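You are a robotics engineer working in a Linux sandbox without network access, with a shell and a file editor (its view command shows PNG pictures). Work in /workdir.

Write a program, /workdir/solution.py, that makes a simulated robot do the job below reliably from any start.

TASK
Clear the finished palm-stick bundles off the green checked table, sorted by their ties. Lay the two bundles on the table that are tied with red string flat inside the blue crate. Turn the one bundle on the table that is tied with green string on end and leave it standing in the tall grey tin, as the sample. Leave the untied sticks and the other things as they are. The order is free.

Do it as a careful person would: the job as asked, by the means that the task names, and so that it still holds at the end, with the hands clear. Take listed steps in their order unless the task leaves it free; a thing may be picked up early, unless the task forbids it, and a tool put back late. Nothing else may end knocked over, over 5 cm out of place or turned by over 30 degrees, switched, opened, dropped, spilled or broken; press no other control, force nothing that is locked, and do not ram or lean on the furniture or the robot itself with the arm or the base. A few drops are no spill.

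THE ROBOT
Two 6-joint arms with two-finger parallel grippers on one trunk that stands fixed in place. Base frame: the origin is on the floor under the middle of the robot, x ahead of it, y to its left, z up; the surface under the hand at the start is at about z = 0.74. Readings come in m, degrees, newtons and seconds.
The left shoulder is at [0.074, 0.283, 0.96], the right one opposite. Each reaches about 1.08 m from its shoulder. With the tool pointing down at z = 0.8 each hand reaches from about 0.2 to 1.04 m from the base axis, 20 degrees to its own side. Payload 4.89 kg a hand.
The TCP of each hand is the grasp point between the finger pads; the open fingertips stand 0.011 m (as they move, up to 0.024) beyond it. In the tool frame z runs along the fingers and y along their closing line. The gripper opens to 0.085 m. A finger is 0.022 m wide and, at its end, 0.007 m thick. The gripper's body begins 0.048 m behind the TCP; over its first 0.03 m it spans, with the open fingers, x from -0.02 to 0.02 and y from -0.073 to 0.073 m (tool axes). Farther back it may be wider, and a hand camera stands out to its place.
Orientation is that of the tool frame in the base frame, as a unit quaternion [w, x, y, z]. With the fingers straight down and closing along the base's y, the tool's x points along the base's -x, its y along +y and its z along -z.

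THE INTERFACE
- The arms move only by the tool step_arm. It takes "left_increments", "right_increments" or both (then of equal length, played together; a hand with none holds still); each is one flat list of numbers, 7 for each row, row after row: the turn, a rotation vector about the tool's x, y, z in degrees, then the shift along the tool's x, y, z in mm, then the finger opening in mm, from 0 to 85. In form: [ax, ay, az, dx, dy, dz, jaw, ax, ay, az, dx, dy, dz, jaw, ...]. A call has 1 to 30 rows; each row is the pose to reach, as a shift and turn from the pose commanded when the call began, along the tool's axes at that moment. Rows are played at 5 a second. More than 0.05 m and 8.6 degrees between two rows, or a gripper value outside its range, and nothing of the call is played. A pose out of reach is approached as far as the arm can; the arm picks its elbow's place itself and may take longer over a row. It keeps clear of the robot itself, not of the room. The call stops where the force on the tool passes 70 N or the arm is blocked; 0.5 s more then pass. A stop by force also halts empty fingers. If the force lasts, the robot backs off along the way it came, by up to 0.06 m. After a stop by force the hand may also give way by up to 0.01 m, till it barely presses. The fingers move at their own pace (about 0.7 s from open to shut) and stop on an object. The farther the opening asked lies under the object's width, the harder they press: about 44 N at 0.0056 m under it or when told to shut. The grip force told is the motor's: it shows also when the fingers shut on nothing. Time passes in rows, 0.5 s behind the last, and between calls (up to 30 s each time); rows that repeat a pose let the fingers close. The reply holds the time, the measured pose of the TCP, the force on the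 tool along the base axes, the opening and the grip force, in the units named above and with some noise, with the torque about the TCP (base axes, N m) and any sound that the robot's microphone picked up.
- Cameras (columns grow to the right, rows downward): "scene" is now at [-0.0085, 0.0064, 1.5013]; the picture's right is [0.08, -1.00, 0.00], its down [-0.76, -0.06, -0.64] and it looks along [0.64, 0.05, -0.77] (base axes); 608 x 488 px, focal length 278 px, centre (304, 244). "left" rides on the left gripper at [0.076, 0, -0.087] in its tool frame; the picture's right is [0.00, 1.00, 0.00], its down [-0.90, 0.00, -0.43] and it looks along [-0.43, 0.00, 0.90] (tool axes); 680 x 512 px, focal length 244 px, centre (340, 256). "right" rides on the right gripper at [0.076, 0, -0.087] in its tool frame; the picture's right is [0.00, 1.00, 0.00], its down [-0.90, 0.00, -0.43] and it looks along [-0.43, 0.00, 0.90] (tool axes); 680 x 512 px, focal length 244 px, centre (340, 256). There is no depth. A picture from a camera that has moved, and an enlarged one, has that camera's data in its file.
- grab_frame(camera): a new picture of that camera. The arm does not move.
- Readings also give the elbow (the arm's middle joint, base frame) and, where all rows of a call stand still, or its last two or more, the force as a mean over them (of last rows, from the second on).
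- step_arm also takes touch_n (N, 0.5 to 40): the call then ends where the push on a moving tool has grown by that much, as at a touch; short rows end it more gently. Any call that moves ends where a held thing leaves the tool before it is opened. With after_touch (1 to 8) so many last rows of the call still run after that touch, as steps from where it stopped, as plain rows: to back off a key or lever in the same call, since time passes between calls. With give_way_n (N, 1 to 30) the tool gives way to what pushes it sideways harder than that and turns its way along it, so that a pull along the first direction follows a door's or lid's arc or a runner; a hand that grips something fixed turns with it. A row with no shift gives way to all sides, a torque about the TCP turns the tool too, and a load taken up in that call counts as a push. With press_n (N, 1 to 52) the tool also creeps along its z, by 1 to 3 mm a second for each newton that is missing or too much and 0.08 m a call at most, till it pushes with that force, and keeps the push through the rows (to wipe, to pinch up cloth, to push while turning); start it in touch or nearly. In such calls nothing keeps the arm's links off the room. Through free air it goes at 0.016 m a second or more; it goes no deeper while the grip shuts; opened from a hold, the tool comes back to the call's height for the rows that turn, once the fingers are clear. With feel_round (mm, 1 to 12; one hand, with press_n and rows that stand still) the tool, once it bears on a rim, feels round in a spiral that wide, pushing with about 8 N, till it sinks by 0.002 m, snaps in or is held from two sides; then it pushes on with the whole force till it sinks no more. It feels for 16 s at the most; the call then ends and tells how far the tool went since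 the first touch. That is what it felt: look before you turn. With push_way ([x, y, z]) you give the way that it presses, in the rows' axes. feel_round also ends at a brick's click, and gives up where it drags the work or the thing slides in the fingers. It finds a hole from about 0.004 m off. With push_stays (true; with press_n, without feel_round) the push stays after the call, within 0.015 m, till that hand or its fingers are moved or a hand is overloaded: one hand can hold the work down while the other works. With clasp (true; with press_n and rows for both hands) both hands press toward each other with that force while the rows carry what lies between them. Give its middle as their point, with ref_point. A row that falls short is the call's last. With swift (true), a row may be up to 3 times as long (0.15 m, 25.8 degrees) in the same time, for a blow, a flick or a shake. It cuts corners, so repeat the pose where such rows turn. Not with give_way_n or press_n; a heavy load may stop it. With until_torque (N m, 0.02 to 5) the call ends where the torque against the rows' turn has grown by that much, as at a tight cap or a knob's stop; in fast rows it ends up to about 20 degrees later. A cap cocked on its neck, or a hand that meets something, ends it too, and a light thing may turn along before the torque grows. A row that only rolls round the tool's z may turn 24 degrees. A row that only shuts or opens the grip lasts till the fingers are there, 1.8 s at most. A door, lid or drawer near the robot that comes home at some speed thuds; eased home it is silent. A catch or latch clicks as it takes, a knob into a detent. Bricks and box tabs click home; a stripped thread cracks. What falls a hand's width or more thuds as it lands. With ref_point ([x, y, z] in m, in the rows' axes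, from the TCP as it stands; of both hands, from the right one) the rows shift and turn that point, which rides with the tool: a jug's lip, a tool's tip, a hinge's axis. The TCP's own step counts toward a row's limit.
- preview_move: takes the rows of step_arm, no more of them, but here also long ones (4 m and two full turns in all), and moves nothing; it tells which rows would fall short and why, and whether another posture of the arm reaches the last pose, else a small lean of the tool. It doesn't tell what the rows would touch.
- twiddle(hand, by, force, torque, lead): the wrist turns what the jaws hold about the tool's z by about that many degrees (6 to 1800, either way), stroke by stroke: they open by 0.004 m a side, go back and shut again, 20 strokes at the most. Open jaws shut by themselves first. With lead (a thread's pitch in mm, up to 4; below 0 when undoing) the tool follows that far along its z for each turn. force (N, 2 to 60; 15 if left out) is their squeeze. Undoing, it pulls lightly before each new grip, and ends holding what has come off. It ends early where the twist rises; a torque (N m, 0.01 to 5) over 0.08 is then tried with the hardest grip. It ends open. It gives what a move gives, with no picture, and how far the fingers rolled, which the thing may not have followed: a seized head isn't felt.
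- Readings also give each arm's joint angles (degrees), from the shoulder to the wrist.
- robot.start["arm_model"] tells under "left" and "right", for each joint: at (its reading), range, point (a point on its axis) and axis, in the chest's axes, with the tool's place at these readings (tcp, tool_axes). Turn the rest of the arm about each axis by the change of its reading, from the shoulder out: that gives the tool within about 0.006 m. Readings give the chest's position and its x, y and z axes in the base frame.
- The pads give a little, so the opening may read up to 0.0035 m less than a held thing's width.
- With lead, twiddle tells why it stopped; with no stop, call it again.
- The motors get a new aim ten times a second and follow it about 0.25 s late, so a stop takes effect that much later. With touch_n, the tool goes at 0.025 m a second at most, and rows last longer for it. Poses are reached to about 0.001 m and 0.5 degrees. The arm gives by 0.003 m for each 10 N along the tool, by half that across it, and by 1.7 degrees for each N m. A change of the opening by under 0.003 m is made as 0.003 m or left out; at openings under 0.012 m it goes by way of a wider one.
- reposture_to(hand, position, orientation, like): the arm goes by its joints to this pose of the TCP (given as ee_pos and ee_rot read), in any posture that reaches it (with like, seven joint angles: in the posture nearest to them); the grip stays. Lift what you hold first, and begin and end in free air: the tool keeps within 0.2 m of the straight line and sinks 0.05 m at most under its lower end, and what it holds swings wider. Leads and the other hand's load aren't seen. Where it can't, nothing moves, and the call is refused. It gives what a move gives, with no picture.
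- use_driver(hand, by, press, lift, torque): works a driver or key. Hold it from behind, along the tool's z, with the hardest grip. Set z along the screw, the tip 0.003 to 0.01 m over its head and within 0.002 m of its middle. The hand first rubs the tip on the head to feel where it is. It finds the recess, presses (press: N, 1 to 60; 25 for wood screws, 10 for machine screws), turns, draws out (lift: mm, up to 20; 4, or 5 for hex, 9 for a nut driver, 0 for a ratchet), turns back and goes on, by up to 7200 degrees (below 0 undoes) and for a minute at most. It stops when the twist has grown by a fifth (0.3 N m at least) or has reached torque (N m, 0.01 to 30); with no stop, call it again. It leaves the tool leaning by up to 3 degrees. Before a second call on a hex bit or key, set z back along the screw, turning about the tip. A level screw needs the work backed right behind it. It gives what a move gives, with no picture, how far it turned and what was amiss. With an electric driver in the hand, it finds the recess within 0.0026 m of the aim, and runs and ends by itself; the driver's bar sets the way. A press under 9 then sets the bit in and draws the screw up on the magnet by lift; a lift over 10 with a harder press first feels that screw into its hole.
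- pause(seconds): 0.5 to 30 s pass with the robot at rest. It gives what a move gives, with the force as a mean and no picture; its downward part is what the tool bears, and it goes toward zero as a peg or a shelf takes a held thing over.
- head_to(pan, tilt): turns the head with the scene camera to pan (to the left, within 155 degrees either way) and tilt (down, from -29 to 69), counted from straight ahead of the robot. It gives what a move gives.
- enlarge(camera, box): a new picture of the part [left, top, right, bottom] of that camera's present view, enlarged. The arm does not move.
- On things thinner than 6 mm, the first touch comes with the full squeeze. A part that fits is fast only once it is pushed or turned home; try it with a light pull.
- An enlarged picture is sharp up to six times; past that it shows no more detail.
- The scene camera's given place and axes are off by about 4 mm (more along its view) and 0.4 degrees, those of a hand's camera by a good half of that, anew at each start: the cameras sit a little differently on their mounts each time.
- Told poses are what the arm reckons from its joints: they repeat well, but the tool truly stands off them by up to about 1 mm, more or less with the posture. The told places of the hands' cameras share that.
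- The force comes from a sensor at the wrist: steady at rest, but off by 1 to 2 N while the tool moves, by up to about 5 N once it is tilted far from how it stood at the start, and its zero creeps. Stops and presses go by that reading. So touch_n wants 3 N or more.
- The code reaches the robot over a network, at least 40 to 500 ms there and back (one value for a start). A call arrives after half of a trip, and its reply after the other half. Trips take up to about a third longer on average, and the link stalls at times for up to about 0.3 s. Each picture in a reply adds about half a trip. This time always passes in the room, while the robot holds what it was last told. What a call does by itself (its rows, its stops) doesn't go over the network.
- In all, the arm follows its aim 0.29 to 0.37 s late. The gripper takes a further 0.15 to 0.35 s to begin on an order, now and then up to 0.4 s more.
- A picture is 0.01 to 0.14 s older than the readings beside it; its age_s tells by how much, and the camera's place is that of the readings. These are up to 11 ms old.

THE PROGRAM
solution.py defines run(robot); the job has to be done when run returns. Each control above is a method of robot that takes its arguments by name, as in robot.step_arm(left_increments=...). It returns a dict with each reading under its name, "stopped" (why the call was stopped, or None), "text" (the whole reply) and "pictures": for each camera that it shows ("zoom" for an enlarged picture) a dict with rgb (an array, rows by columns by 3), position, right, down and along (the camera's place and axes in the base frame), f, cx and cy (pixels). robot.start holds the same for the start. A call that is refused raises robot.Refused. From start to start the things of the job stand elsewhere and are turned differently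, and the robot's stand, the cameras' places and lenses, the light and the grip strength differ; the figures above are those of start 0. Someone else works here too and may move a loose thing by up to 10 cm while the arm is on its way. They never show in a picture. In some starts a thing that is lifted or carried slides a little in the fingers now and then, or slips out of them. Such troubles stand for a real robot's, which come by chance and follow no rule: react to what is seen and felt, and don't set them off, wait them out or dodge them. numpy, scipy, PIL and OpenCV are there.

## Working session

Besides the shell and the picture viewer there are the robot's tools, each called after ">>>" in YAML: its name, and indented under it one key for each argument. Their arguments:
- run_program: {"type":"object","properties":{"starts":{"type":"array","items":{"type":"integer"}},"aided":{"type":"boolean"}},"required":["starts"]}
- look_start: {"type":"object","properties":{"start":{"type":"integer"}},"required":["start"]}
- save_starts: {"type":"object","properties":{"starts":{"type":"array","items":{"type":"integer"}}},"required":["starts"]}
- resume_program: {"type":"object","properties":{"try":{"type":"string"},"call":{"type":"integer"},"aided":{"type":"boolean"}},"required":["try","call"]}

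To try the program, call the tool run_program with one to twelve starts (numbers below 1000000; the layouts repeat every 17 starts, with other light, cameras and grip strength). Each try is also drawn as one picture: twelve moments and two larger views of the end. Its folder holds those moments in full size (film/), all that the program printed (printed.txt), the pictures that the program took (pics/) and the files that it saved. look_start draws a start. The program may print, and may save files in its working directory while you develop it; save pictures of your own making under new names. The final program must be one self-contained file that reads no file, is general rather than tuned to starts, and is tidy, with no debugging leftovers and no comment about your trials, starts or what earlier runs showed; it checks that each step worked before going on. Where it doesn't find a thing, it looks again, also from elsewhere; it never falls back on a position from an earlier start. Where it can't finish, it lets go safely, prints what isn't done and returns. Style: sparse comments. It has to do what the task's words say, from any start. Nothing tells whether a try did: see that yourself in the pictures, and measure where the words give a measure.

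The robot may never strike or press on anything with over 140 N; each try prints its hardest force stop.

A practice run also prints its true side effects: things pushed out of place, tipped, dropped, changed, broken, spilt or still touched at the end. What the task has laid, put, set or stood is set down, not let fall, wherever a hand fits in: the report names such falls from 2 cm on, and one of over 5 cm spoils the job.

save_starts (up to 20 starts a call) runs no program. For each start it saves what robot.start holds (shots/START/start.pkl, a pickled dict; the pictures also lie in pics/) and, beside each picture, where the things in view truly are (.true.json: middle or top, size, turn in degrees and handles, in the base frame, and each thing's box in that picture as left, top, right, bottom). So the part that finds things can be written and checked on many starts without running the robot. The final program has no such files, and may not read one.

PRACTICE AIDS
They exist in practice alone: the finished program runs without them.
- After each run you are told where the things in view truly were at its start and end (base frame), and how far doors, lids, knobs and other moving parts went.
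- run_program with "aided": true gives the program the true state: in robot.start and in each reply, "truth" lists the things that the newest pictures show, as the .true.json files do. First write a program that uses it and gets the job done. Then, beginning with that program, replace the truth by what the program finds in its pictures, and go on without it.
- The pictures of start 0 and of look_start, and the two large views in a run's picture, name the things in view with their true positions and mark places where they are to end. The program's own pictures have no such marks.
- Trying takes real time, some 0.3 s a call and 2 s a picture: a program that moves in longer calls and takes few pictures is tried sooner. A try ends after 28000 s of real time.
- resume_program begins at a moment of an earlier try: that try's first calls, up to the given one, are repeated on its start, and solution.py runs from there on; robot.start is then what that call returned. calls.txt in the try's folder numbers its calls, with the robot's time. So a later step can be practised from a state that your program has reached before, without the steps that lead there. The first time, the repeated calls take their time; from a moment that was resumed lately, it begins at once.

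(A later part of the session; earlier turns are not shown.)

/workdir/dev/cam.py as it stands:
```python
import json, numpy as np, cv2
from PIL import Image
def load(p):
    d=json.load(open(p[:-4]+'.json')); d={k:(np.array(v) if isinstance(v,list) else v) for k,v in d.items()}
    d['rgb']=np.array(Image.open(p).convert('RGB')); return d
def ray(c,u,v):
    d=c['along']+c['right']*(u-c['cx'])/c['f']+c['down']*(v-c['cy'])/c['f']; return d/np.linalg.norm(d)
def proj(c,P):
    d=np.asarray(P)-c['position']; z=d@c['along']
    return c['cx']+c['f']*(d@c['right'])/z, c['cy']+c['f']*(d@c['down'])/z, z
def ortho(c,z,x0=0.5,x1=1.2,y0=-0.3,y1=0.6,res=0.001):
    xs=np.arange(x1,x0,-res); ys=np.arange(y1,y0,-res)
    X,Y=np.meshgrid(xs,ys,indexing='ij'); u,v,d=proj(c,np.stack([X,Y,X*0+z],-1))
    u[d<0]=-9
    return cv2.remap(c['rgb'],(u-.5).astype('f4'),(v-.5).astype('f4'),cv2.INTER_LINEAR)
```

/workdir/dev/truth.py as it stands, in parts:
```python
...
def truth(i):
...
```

View /workdir/dev/m1.png

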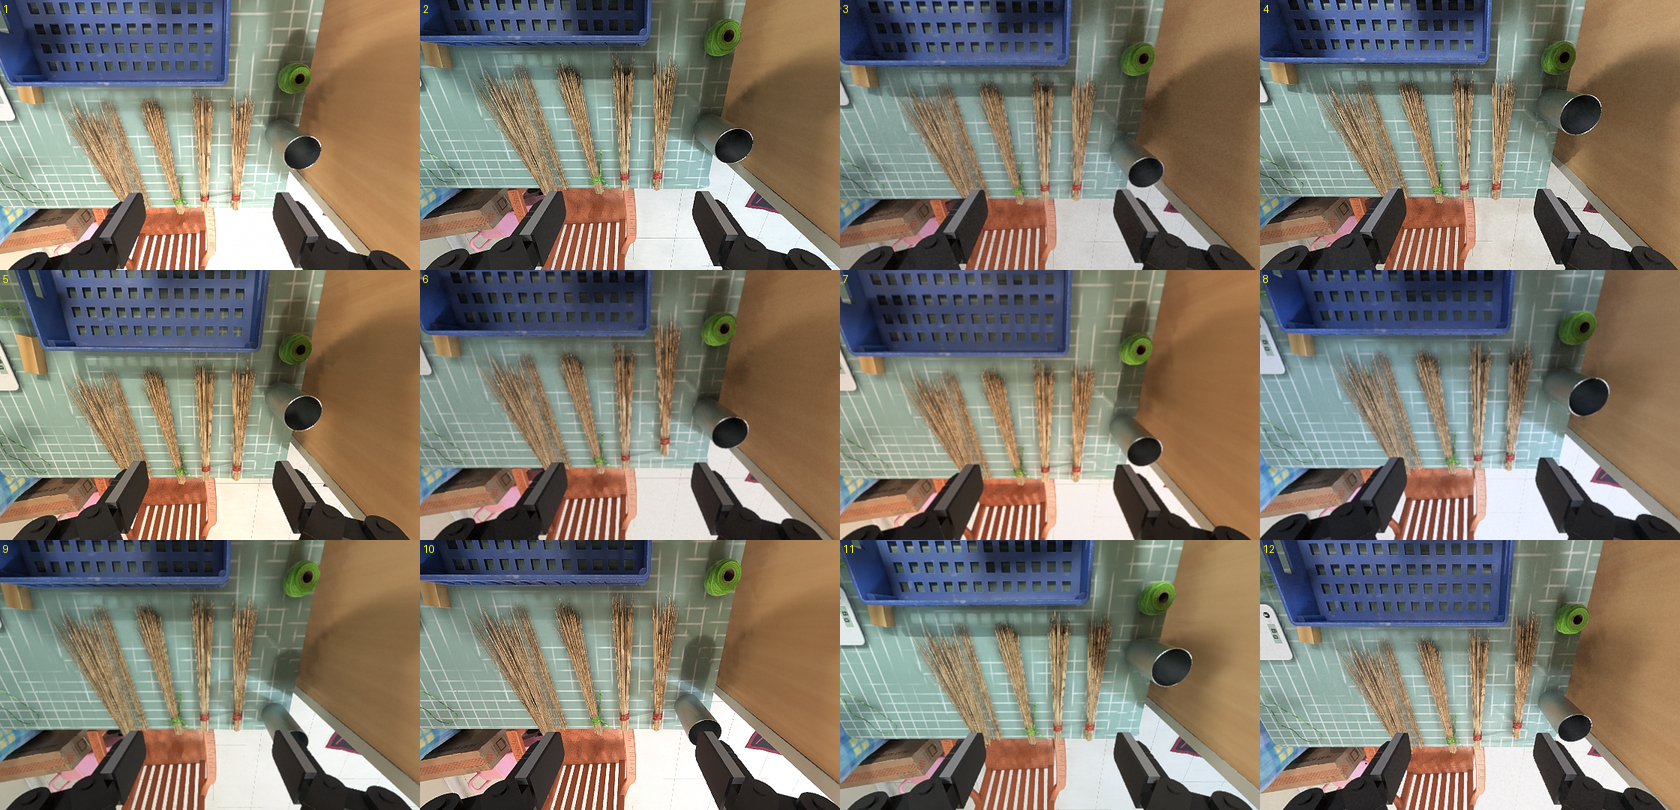

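```bash
cd /workdir; cat > dev/p1_vision.py <<'E'
"""Lays the red-tied stick bundles in the crate and stands the green-tied one in the tin.

The left hand does the work and most of the looking; the right hand's camera watches the tin.
A pose is [x, y, z, yaw, roll, pitch] in m and degrees. With all angles zero a bundle lies flat
with its tied end (the butt) ahead, and a hand points down with its camera towards the robot.
"""
from dataclasses import dataclass, replace
from itertools import product

import cv2
import numpy as np
from scipy.spatial.transform import Rotation

TABLE = 0.74
LENGTH, HALF_THICK = 0.483, 0.018
TIE_AT, TIE_HALF = 0.069, 0.017
TAPER = 0.125
CRATE_HALF = np.array([0.17, 0.29])
CRATE_WALL, CRATE_FLOOR, CRATE_RIM = 0.02, TABLE + 0.012, TABLE + 0.12
TIN_RADIUS, TIN_FLOOR, TIN_RIM = 0.05, TABLE + 0.007, TABLE + 0.19
WANTED = {"red": 2, "green": 1}


def axes(pose):
    angles = np.asarray(pose, float)[..., 3:]
    turns = Rotation.from_euler("ZXY", angles.reshape(-1, 3), degrees=True).as_matrix()
    return turns.reshape(angles.shape[:-1] + (3, 3))


def unit(v):
    return v / np.maximum(np.linalg.norm(v, axis=-1, keepdims=True), 1e-9)


def wrap(angle, low=-180.0):
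    return (angle - low) % 360 + low


def raised(pose, height):
    return pose + np.array([0, 0, height, 0, 0, 0])


def along(pose, s):
    """Points on a bundle's axis at distances s from its butt."""
    offsets = LENGTH / 2 - np.atleast_1d(s)
    return pose[..., None, :3] + offsets[:, None] * axes(pose)[..., None, :, 0]


def half_width(s):
    return np.maximum(0.0258 + TAPER / 2 * (s - LENGTH / 2), 0.015)


def in_frame(points, crate):
    """Plan coordinates of points, across and along the crate."""
    c, s = np.cos(np.radians(crate[2])), np.sin(np.radians(crate[2]))
    return (points[..., :2] - crate[:2]) @ np.array([[c, -s], [s, c]])


def grid(*ranges):
    return np.stack(np.meshgrid(*ranges, indexing="ij"), -1).reshape(-1, len(ranges))


def ramp(x, zero, one):
    return np.clip((x - zero) / (one - zero), 0, 1)


def climb(score, start, spread, rounds=12, count=120):
    """Cross-entropy search for the maximum of a vectorised score."""
    rng = np.random.default_rng(0)
    best, cover = np.array(start, float), np.diag(np.square(spread))
    for _ in range(rounds):
        trials = rng.multivariate_normal(best, cover, count, check_valid="ignore")
        trials[0] = best
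        elite = trials[np.argsort(-score(trials))[:count // 8]]
        cover = 0.3 * cover + 0.7 * (elite - best).T @ (elite - best) / len(elite)
        best = elite.mean(0)
    return best


# ---------------------------------------------------------------- seeing

class View:
    """A picture with its colours classed relative to those of the tablecloth."""

    def __init__(self, picture, on_hand=True, cloth=None):
        self.position = np.asarray(picture["position"], float)
        self.frame = np.array([picture["right"], picture["down"], picture["along"]], float)
        self.f, self.cx, self.cy = picture["f"], picture["cx"], picture["cy"]
        log = np.log(cv2.GaussianBlur(picture["rgb"].astype(np.float32), (0, 0), 0.8) + 4)
        self.light = log[..., 1]
        warm, cool = log[..., 0] - self.light, log[..., 2] - self.light
        self.open = np.ones_like(self.light)
        if on_hand:
            v, u = np.indices(self.light.shape)
            u, v = (u - self.cx) / self.f, (v - self.cy) / self.f
            self.open[(v > 0.1) & ((abs(u) > 0.33) | (v > 0.68))] = 0
        self.cloth = self.cloth_colour(warm, cool) if cloth is None else cloth
        warm, cool = warm - self.cloth[0], cool - self.cloth[1]
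        lit = ramp(self.light, 2.6, 3.2)
        self.wood = ramp(warm, 0.12, 0.22) * ramp(cool, 0.02, -0.08) * lit
        self.stick = self.wood * ramp(warm + cool, 0.55, 0.35)
        self.blue = ramp(cool, 0.12, 0.28) * ramp(cool - warm, 0.1, 0.25)
        self.tie = {"red": ramp(warm + cool, 0.22, 0.42) * ramp(warm, 0.3, 0.45) * lit,
                    "green": ramp(warm + cool, -0.15, -0.35) * ramp(warm, 0.25, 0.12) * lit}

    def cloth_colour(self, warm, cool):
        table = grid(np.arange(0.3, 1.05, 0.01), np.arange(-0.5, 0.45, 0.01), [TABLE])
        (a, b), seen = self.sample(table, warm, cool)
        colours, mode = np.column_stack([a, b])[seen > 0.9], np.array([-0.13, -0.06])
        for width in (0.12, 0.1, 0.07, 0.05, 0.04, 0.04):
            weight = np.exp(-0.5 * np.sum((colours - mode) ** 2, 1) / width ** 2)
            mode = (weight @ colours + mode) / (weight.sum() + 1)
        return mode

    def project(self, points):
        local = (points - self.position) @ self.frame.T
        depth = np.where(local[..., 2] > 0.01, local[..., 2], np.nan)
        return self.cx + self.f * local[..., 0] / depth, self.cy + self.f * local[..., 1] / depth

    def sample(self, points, *maps):
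        """The maps' values where the points appear, and whether they are in open view."""
        shape = points.shape[:-1]
        pixels = np.nan_to_num(np.stack(self.project(points.reshape(-1, 3)), -1) - 0.5, nan=-9.0)
        count = len(pixels)
        pixels = np.pad(np.clip(pixels, -9, 9999), ((0, -count % 512), (0, 0)))
        pixels = pixels.astype(np.float32).reshape(-1, 512, 2)
        values = [cv2.remap(m.astype(np.float32, copy=False), pixels, None, cv2.INTER_LINEAR)
                  .ravel()[:count].reshape(shape) for m in (*maps, self.open)]
        return values[:-1], values[-1]


class Mean:
    """Mean of samples from several views; what is hardly in view counts for little."""

    def __init__(self, prior):
        self.total, self.count = 0.0, prior

    def add(self, values, seen):
        within = tuple(range(1, values.ndim))
        self.total = self.total + (values * seen).sum(within)
        self.count = self.count + seen.sum(within)

    @property
    def value(self):
        return self.total / self.count


def bundle_evidence(views, poses, colour, coarse=False):
    """How well each pose explains a tapering bundle's outline, and its tie."""
    s = np.linspace(0.11, 0.40, 5 if coarse else 14)
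    gaps = np.array([0.009] if coarse else [0.0015, 0.004, 0.008])
    tie_s = np.array([0.009] if coarse else [0.003, 0.008, 0.014])
    tie_s = TIE_AT + np.concatenate([TIE_HALF - tie_s, tie_s - TIE_HALF, TIE_HALF + tie_s, -TIE_HALF - tie_s])
    frame, spine, knot = axes(poses), along(poses, s), along(poses, tie_s)
    butt, side, up = (frame[:, None, :, k] for k in range(3))
    inner, outer = Mean(0.3 * len(s) * len(gaps)), Mean(0.3 * len(s) * len(gaps))
    tied, bare = Mean(0.1 * len(tie_s)), Mean(0.1 * len(tie_s))
    for view in views:
        across = unit(np.cross(butt, view.position - poses[:, None, :3]))
        edge = np.hypot(half_width(s) * (across * side).sum(-1), HALF_THICK * (across * up).sum(-1))
        for mean, sign in ((inner, -1), (outer, 1)):
            offsets = edge[..., None] + sign * gaps
            offsets = np.concatenate([offsets, -offsets], -1)
            (stick,), seen = view.sample(spine[:, :, None] + offsets[..., None] * across[:, :, None], view.stick)
            mean.add(stick, seen)
        facing = np.cross(across, butt)
        round_tie = np.stack([0.016 * (np.cos(a) * facing + np.sin(a) * across) for a in (-0.6, 0, 0.6)], 2)
        (tie,), seen = view.sample(knot[:, :, None] + round_tie, view.tie[colour])
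        half = len(tie_s) // 2
        tied.add(tie[:, :half], seen[:, :half])
        bare.add(tie[:, half:], seen[:, half:])
    return inner.value - outer.value, tied.value - bare.value


def bundle_score(views, poses, colour, coarse=False):
    outline, tie = bundle_evidence(views, poses, colour, coarse)
    sunk = np.maximum(TABLE + HALF_THICK - 0.008 - along(poses, [0.03, 0.45])[..., 2].min(-1), 0)
    return outline + 0.5 * tie - 10 * sunk


@dataclass(eq=False)
class Bundle:
    colour: str
    pose: np.ndarray
    score: float = 0.0


def bundle_guesses(view, colour):
    """Poses that fit one view, taking the bundle to lie flat on the table."""
    spots = grid(np.arange(0.1, 1.3, 0.01), np.arange(-0.7, 0.65, 0.01), [TABLE + 0.03])
    (tie,), seen = view.sample(spots, view.tie[colour])
    spots = spots[tie * seen > 0.6]
    yaws = np.arange(-180, 180, 3.0)
    heading = np.column_stack([np.cos(np.radians(yaws)), np.sin(np.radians(yaws)), 0 * yaws])
    (stick,), seen = view.sample(spots[:, None, None] - heading[:, None] * np.arange(0.04, 0.3, 0.05)[:, None], view.stick)
    spot, yaw = np.nonzero((stick * seen).mean(-1) > 0.45)
    poses = np.zeros((len(spot), 6))
    poses[:, :3] = spots[spot] - heading[yaw] * (LENGTH / 2 - TIE_AT)
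    poses[:, 2], poses[:, 3] = TABLE + HALF_THICK, yaws[yaw]
    if not len(poses):
        return []
    outline, tie = bundle_evidence([view], poses, colour, coarse=True)
    guesses = []
    for k in np.argsort(-outline - 0.5 * tie)[:400]:
        if outline[k] > 0.3 and tie[k] > 0.15 and not any(same_place(poses[k], g) for g in guesses):
            guesses.append(poses[k])
    return guesses[:4]


def same_place(a, b, within=0.035):
    return np.linalg.norm(along(a, TIE_AT) - along(b, TIE_AT)) < within and abs(wrap(a[3] - b[3])) < 15


def fit_in_space(views, seen_from, guess, colour):
    """Refines a flat guess, letting either end come nearer to the camera that it is from."""
    ends = along(guess, [TIE_AT, 0.36])
    rays = (seen_from - ends) / (seen_from - ends)[:, 2:]
    lifts = grid(np.arange(0, 0.19, 0.015), np.arange(0, 0.19, 0.015))
    tie, fan = ends[0] + lifts[:, :1] * rays[0], ends[1] + lifts[:, 1:] * rays[1]
    butt = unit(tie - fan)
    poses = np.column_stack([tie - butt * (LENGTH / 2 - TIE_AT), np.degrees(np.arctan2(butt[:, 1], butt[:, 0])),
                             0 * butt[:, 0], -np.degrees(np.arcsin(butt[:, 2]))])

    def score(trials):
        return bundle_score(views, trials, colour)

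    start = poses[np.argmax(score(poses) - 0.2 * lifts.sum(1))]
    pose = climb(score, start, [0.008, 0.008, 0.008, 2, 0, 2])
    return Bundle(colour, pose, score(pose[None])[0])


def fit_in_plan(views, bundle, spread=0.005):
    pose = climb(lambda p: bundle_score(views, p, bundle.colour), bundle.pose, [spread, spread, 0, 1.5, 0, 0], 8)
    return replace(bundle, pose=pose)


def find_bundles(views, crate):
    found = []
    for colour, wanted in WANTED.items():
        fits = []
        for view in views:
            for guess in bundle_guesses(view, colour):
                if not any(fit.score > 0.9 and same_place(guess, fit.pose) for fit in fits):
                    fits.append(fit_in_space(views, view.position, guess, colour))
        kept = []
        for fit in sorted(fits, key=lambda b: -b.score):
            outline, tie = bundle_evidence(views, fit.pose[None], colour)
            if outline[0] > 0.35 and tie[0] > 0.25 and not any(same_place(fit.pose, k.pose) for k in kept):
                kept.append(fit)
        found += [settled(views, bundle, crate) for bundle in kept[:wanted]]
    return found


def settled(views, bundle, crate):
    """Puts a bundle that was measured close to the table or the crate's floor exactly on it."""
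    inside = crate is not None and (abs(in_frame(bundle.pose, crate)) < CRATE_HALF).all()
    level = (CRATE_FLOOR if inside else TABLE) + HALF_THICK
    if along(bundle.pose, [TIE_AT, 0.36])[:, 2].max() > level + 0.016:
        return bundle
    flat = np.array([*bundle.pose[:2], level, bundle.pose[3], 0, 0])
    return fit_in_plan(views, replace(bundle, pose=flat))


def crate_score(views, crates, gaps):
    """Blue inside the rim's outline less blue outside it, on the sides where the rim is the outline."""
    frame = axes(np.column_stack([0 * crates, crates[:, 2], 0 * crates[:, :2]]))
    centre = np.column_stack([crates[:, :2], np.full(len(crates), CRATE_RIM)])
    total = 0.0
    for k, sign in product((0, 1), (-1, 1)):
        out, run = sign * frame[:, :, k], frame[:, :, 1 - k]
        middle = centre + out * CRATE_HALF[k]
        line = middle[:, None] + run[:, None] * np.linspace(-0.88, 0.88, 7 * len(gaps))[:, None] * CRATE_HALF[1 - k]
        steps = out[:, None, None] * np.array(gaps)[:, None]
        contrast = Mean(2.0 * len(gaps))
        for view in views:
            (inner,), seen = view.sample(line[:, :, None] - steps, view.blue)
            (outer,), seen_too = view.sample(line[:, :, None] + steps, view.blue)
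            outline = ((view.position - middle) * out).sum(-1) < 0.03
            contrast.add(inner - outer, seen * seen_too * outline[:, None, None])
        total = total + contrast.value / 4
    return total


def find_crate(views, near=None):
    """The crate as [x, y, yaw], with its long sides along its y, or None."""
    if near is None:
        crates = grid(np.arange(0.25, 0.95, 0.03), np.arange(-0.4, 0.4, 0.03), np.arange(-90, 90, 7.5))
    else:
        crates = near + grid(np.arange(-0.12, 0.13, 0.015), np.arange(-0.12, 0.13, 0.015), np.arange(-30, 31, 5))
    crate = crates[np.argmax(crate_score(views, crates, [0.022]))]
    crate = climb(lambda c: crate_score(views, c, [0.003, 0.008, 0.016]), crate, [0.015, 0.015, 3])
    crate = climb(lambda c: crate_score(views, c, [0.0015, 0.004]), crate, [0.003, 0.003, 0.5], 6)
    return crate if crate_score(views, crate[None], [0.005, 0.008])[0] > 0.45 else None


def tin_score(views, centres, gap):
    """How much darker it is just inside a tin's rim than just outside, all the way round."""
    angles = np.radians(np.arange(0, 360, 12))
    ring = np.column_stack([np.cos(angles), np.sin(angles), 0 * angles])
    mouth = np.column_stack([centres, np.full(len(centres), TIN_RIM)])[:, None]
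    contrast = Mean(3.0)
    for view in views:
        (inner, blue), seen = view.sample(mouth + ring * (TIN_RADIUS - 0.002 - gap), view.light, view.blue)
        (outer,), seen_too = view.sample(mouth + ring * (TIN_RADIUS - 0.002 + gap), view.light)
        contrast.add(np.clip((outer - inner) / 0.6, -0.5, 1), seen * seen_too)
    return contrast.value


def find_tin(views, near=None):
    if near is None:
        centres = grid(np.arange(0.3, 1.2, 0.006), np.arange(-0.3, 0.62, 0.006))
    else:
        centres = near + grid(np.arange(-0.14, 0.141, 0.004), np.arange(-0.14, 0.141, 0.004))
    centre = centres[np.argmax(tin_score(views, centres, 0.007))]
    centre = climb(lambda c: tin_score(views, c, 0.002) + tin_score(views, c, 0.005), centre, [0.004, 0.004], 6)
    return centre if tin_score(views, centre[None], 0.006)[0] > 0.5 else None


def find_wall(views):
    """The y at which wooden furniture begins to the left of the table."""
    xs, ys = np.arange(0.3, 0.85, 0.01), np.arange(0.3, 0.9, 0.005)
    edges = []
    for view in views:
        (wood,), seen = view.sample(grid(xs, ys, [TABLE]).reshape(len(xs), len(ys), 3), view.wood)
        runs = np.lib.stride_tricks.sliding_window_view(wood * seen > 0.9, 20, axis=1).all(-1)
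        edges += [ys[row.argmax()] for row in runs if row.any()]
    return np.percentile(edges, 75) + 0.02 if len(edges) > 10 else np.inf
E
cat > dev/v1.py <<'E'
import sys,glob,time; sys.path.insert(0,'dev')
from p1_vision import *
from cam import load; from truth import truth
np.set_printoptions(precision=1,suppress=True,linewidth=200)
for i in range(1,17):
    d=sorted(glob.glob(f'runs/00[67]_start{i}'))[-1]; f=sorted(glob.glob(d+'/pics/*left.png')); T=truth(i)
    t0=time.time(); V=[View(load(x)) for x in f[:2]]; V0=View(load(d+'/pics/000_right.png'))
    cr=find_crate(V[:1]+[V0]); tin=find_tin(V); B=find_bundles(V,cr)
    s=f'{i} cr {None if cr is None else (cr-[*T["crate"][:2],0])*[1e3,1e3,1]} tin {None if tin is None else (tin-T["tin"])*1e3} wall {find_wall(V):.3f}'
    for b in B:
        t=min(T['bundles'],key=lambda t:np.linalg.norm(t[1]-b.pose[:3]))
        s+=f' {b.colour[0]}{t[0][0]} {np.r_[(b.pose[:3]-t[1])*1e3,b.pose[3]-t[2]]} {b.score:.2f}'
    print(s,round(time.time()-t0,1))
E
python3 dev/v1.py
```

```text
1 cr [-3.5 -3.2  0.2] tin [ 1.7 -0.5] wall 0.545 rr [ 5.3 -1.8 -0.   0. ] 1.08 rr [ 9.6 -3.2 -0.   0.2] 0.92 gg [ 8.3 -0.6 -1.   2.9] 1.14 2.3
2 cr [ 1.3 -3.9  0.2] tin [-0.6 -2.1] wall 0.545 rr [ 1.7 -1.  -0.  -0.4] 1.22 rr [ 4.3 -2.4 -0.  -0.1] 1.10 gg [ 3.2  0.7 -1.   2.7] 1.17 2.4
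3 cr [-0.5  5.   0.1] tin [ 2.  -2.1] wall 0.545 rr [ 3.3 -0.7 -0.  -0.2] 1.20 rr [ 5.6 -1.2 -0.   0. ] 1.03 gg [ 5.9  1.8 -1.   2.6] 1.18 2.3
4 cr [1.4 2.3 0.2] tin [-2.1 -2.7] wall 0.545 rr [-1.7 -2.2 -0.  -0.5] 1.24 rr [-0.1 -3.7 -0.  -0.1] 1.06 gg [-0.4  0.2 -1.   2.5] 1.14 2.2
5 cr [ 1.8  2.6 -0.4] tin [2.5 1.4] wall 0.545 rr [ 7.8  2.1 -0.  -0.1] 1.22 rr [ 9.7  1.6 -0.   0.4] 1.03 gg [ 9.1  4.7 -1.   2.7] 1.17 2.2
6 cr [-1.3  5.5 -0.1] tin [-0.2 -0.9] wall 0.545 rr [ 0.8  1.1 -0.   0.3] 1.18 rr [ 2.   0.5 -0.   0.1] 0.97 gg [ 2.3  3.9 -1.   2.9] 1.16 1.9
7 cr [-0.6 -1.  -0.1] tin [9.3 1.1] wall 0.550 rr [10.5 -1.  -0.  -0.1] 1.10 rr [13.1 -3.  -0.   0.2] 0.91 gg [10.5  0.  -1.   2.6] 1.13 2.1
8 cr [-1.5  2.6 -0.1] tin [-1.   3.5] wall 0.610 rr [ 3.6  2.4 -0.  -0.2] 1.16 rr [ 3.9  1.5 -0.   0. ] 1.04 gg [ 5.4  3.7 -1.   2.5] 1.15 1.8
9 cr [1.1 2.4 0. ] tin [ 2.9 -0.1] wall 0.545 rr [ 3.8 -1.2 -0.  -0.2] 1.23 rr [ 6.7 -2.7 -0.  -0.3] 1.09 gg [ 6.   0.1 -1.   2.5] 1.15 2.0
10 cr [-0.6 -3.8  0.1] tin [ 6.2 -0.1] wall 0.545 rr [ 6.2 -2.9 -0.  -0.1] 1.24 rr [ 8.  -4.8 -0.   0.1] 1.09 gg [ 7.5 -3.1 -1.   2.7] 1.14 2.4
11 cr [ 0.5  3.3 -0.1] tin [-1.2  1.9] wall 0.600 rr [ 1.8  2.  -0.   0. ] 1.19 rr [ 4.7  1.7 -0.  -0.1] 1.01 gg [ 5.6  3.8 -1.   2.9] 1.16 2.3
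12 cr [ 1.4 -0.1 -0.1] tin [ 1.2 -0.1] wall 0.595 rr [ 1.2  1.2 -0.  -0.1] 1.19 rr [ 3.3  1.8 -0.  -0.3] 0.96 gg [ 5.1  4.3 -1.   2.6] 1.15 2.0
13 cr [-1.2 -1.9  0.2] tin [8.6 5.2] wall 0.545 rr [ 5.8 -0.5 -0.   0.1] 1.16 rr [ 7.4 -1.8 -0.   0.2] 1.00 gg [ 9.1 -0.7 -1.   2.8] 1.14 2.1
14 cr [-0.8 -0.8 -0.2] tin [-0.4  0.9] wall 0.550 rr [ 1.1  0.4 -0.  -0.4] 1.18 rr [ 2.   0.1 -0.   0. ] 1.04 gg [ 2.5  1.9 -1.   2.7] 1.16 2.4
15 cr [1.9 0.9 0.2] tin [-2.3 -0.6] wall 0.545 rr [ 0.8 -1.  -0.  -0.6] 1.27 rr [ 2.2 -1.6 -0.  -0.3] 1.07 gg [ 1.6  0.9 -1.   2.5] 1.15 2.1
16 cr [ 0.8 -1.5 -0.2] tin [-1.1 -3.9] wall 0.544 rr [ 4.6 -5.  -0.  -0.5] 1.22 rr [ 6.5 -6.6 -0.  -0.3] 1.09 gg [ 4.4 -3.9 -1.   2.6] 1.19 2.2
```

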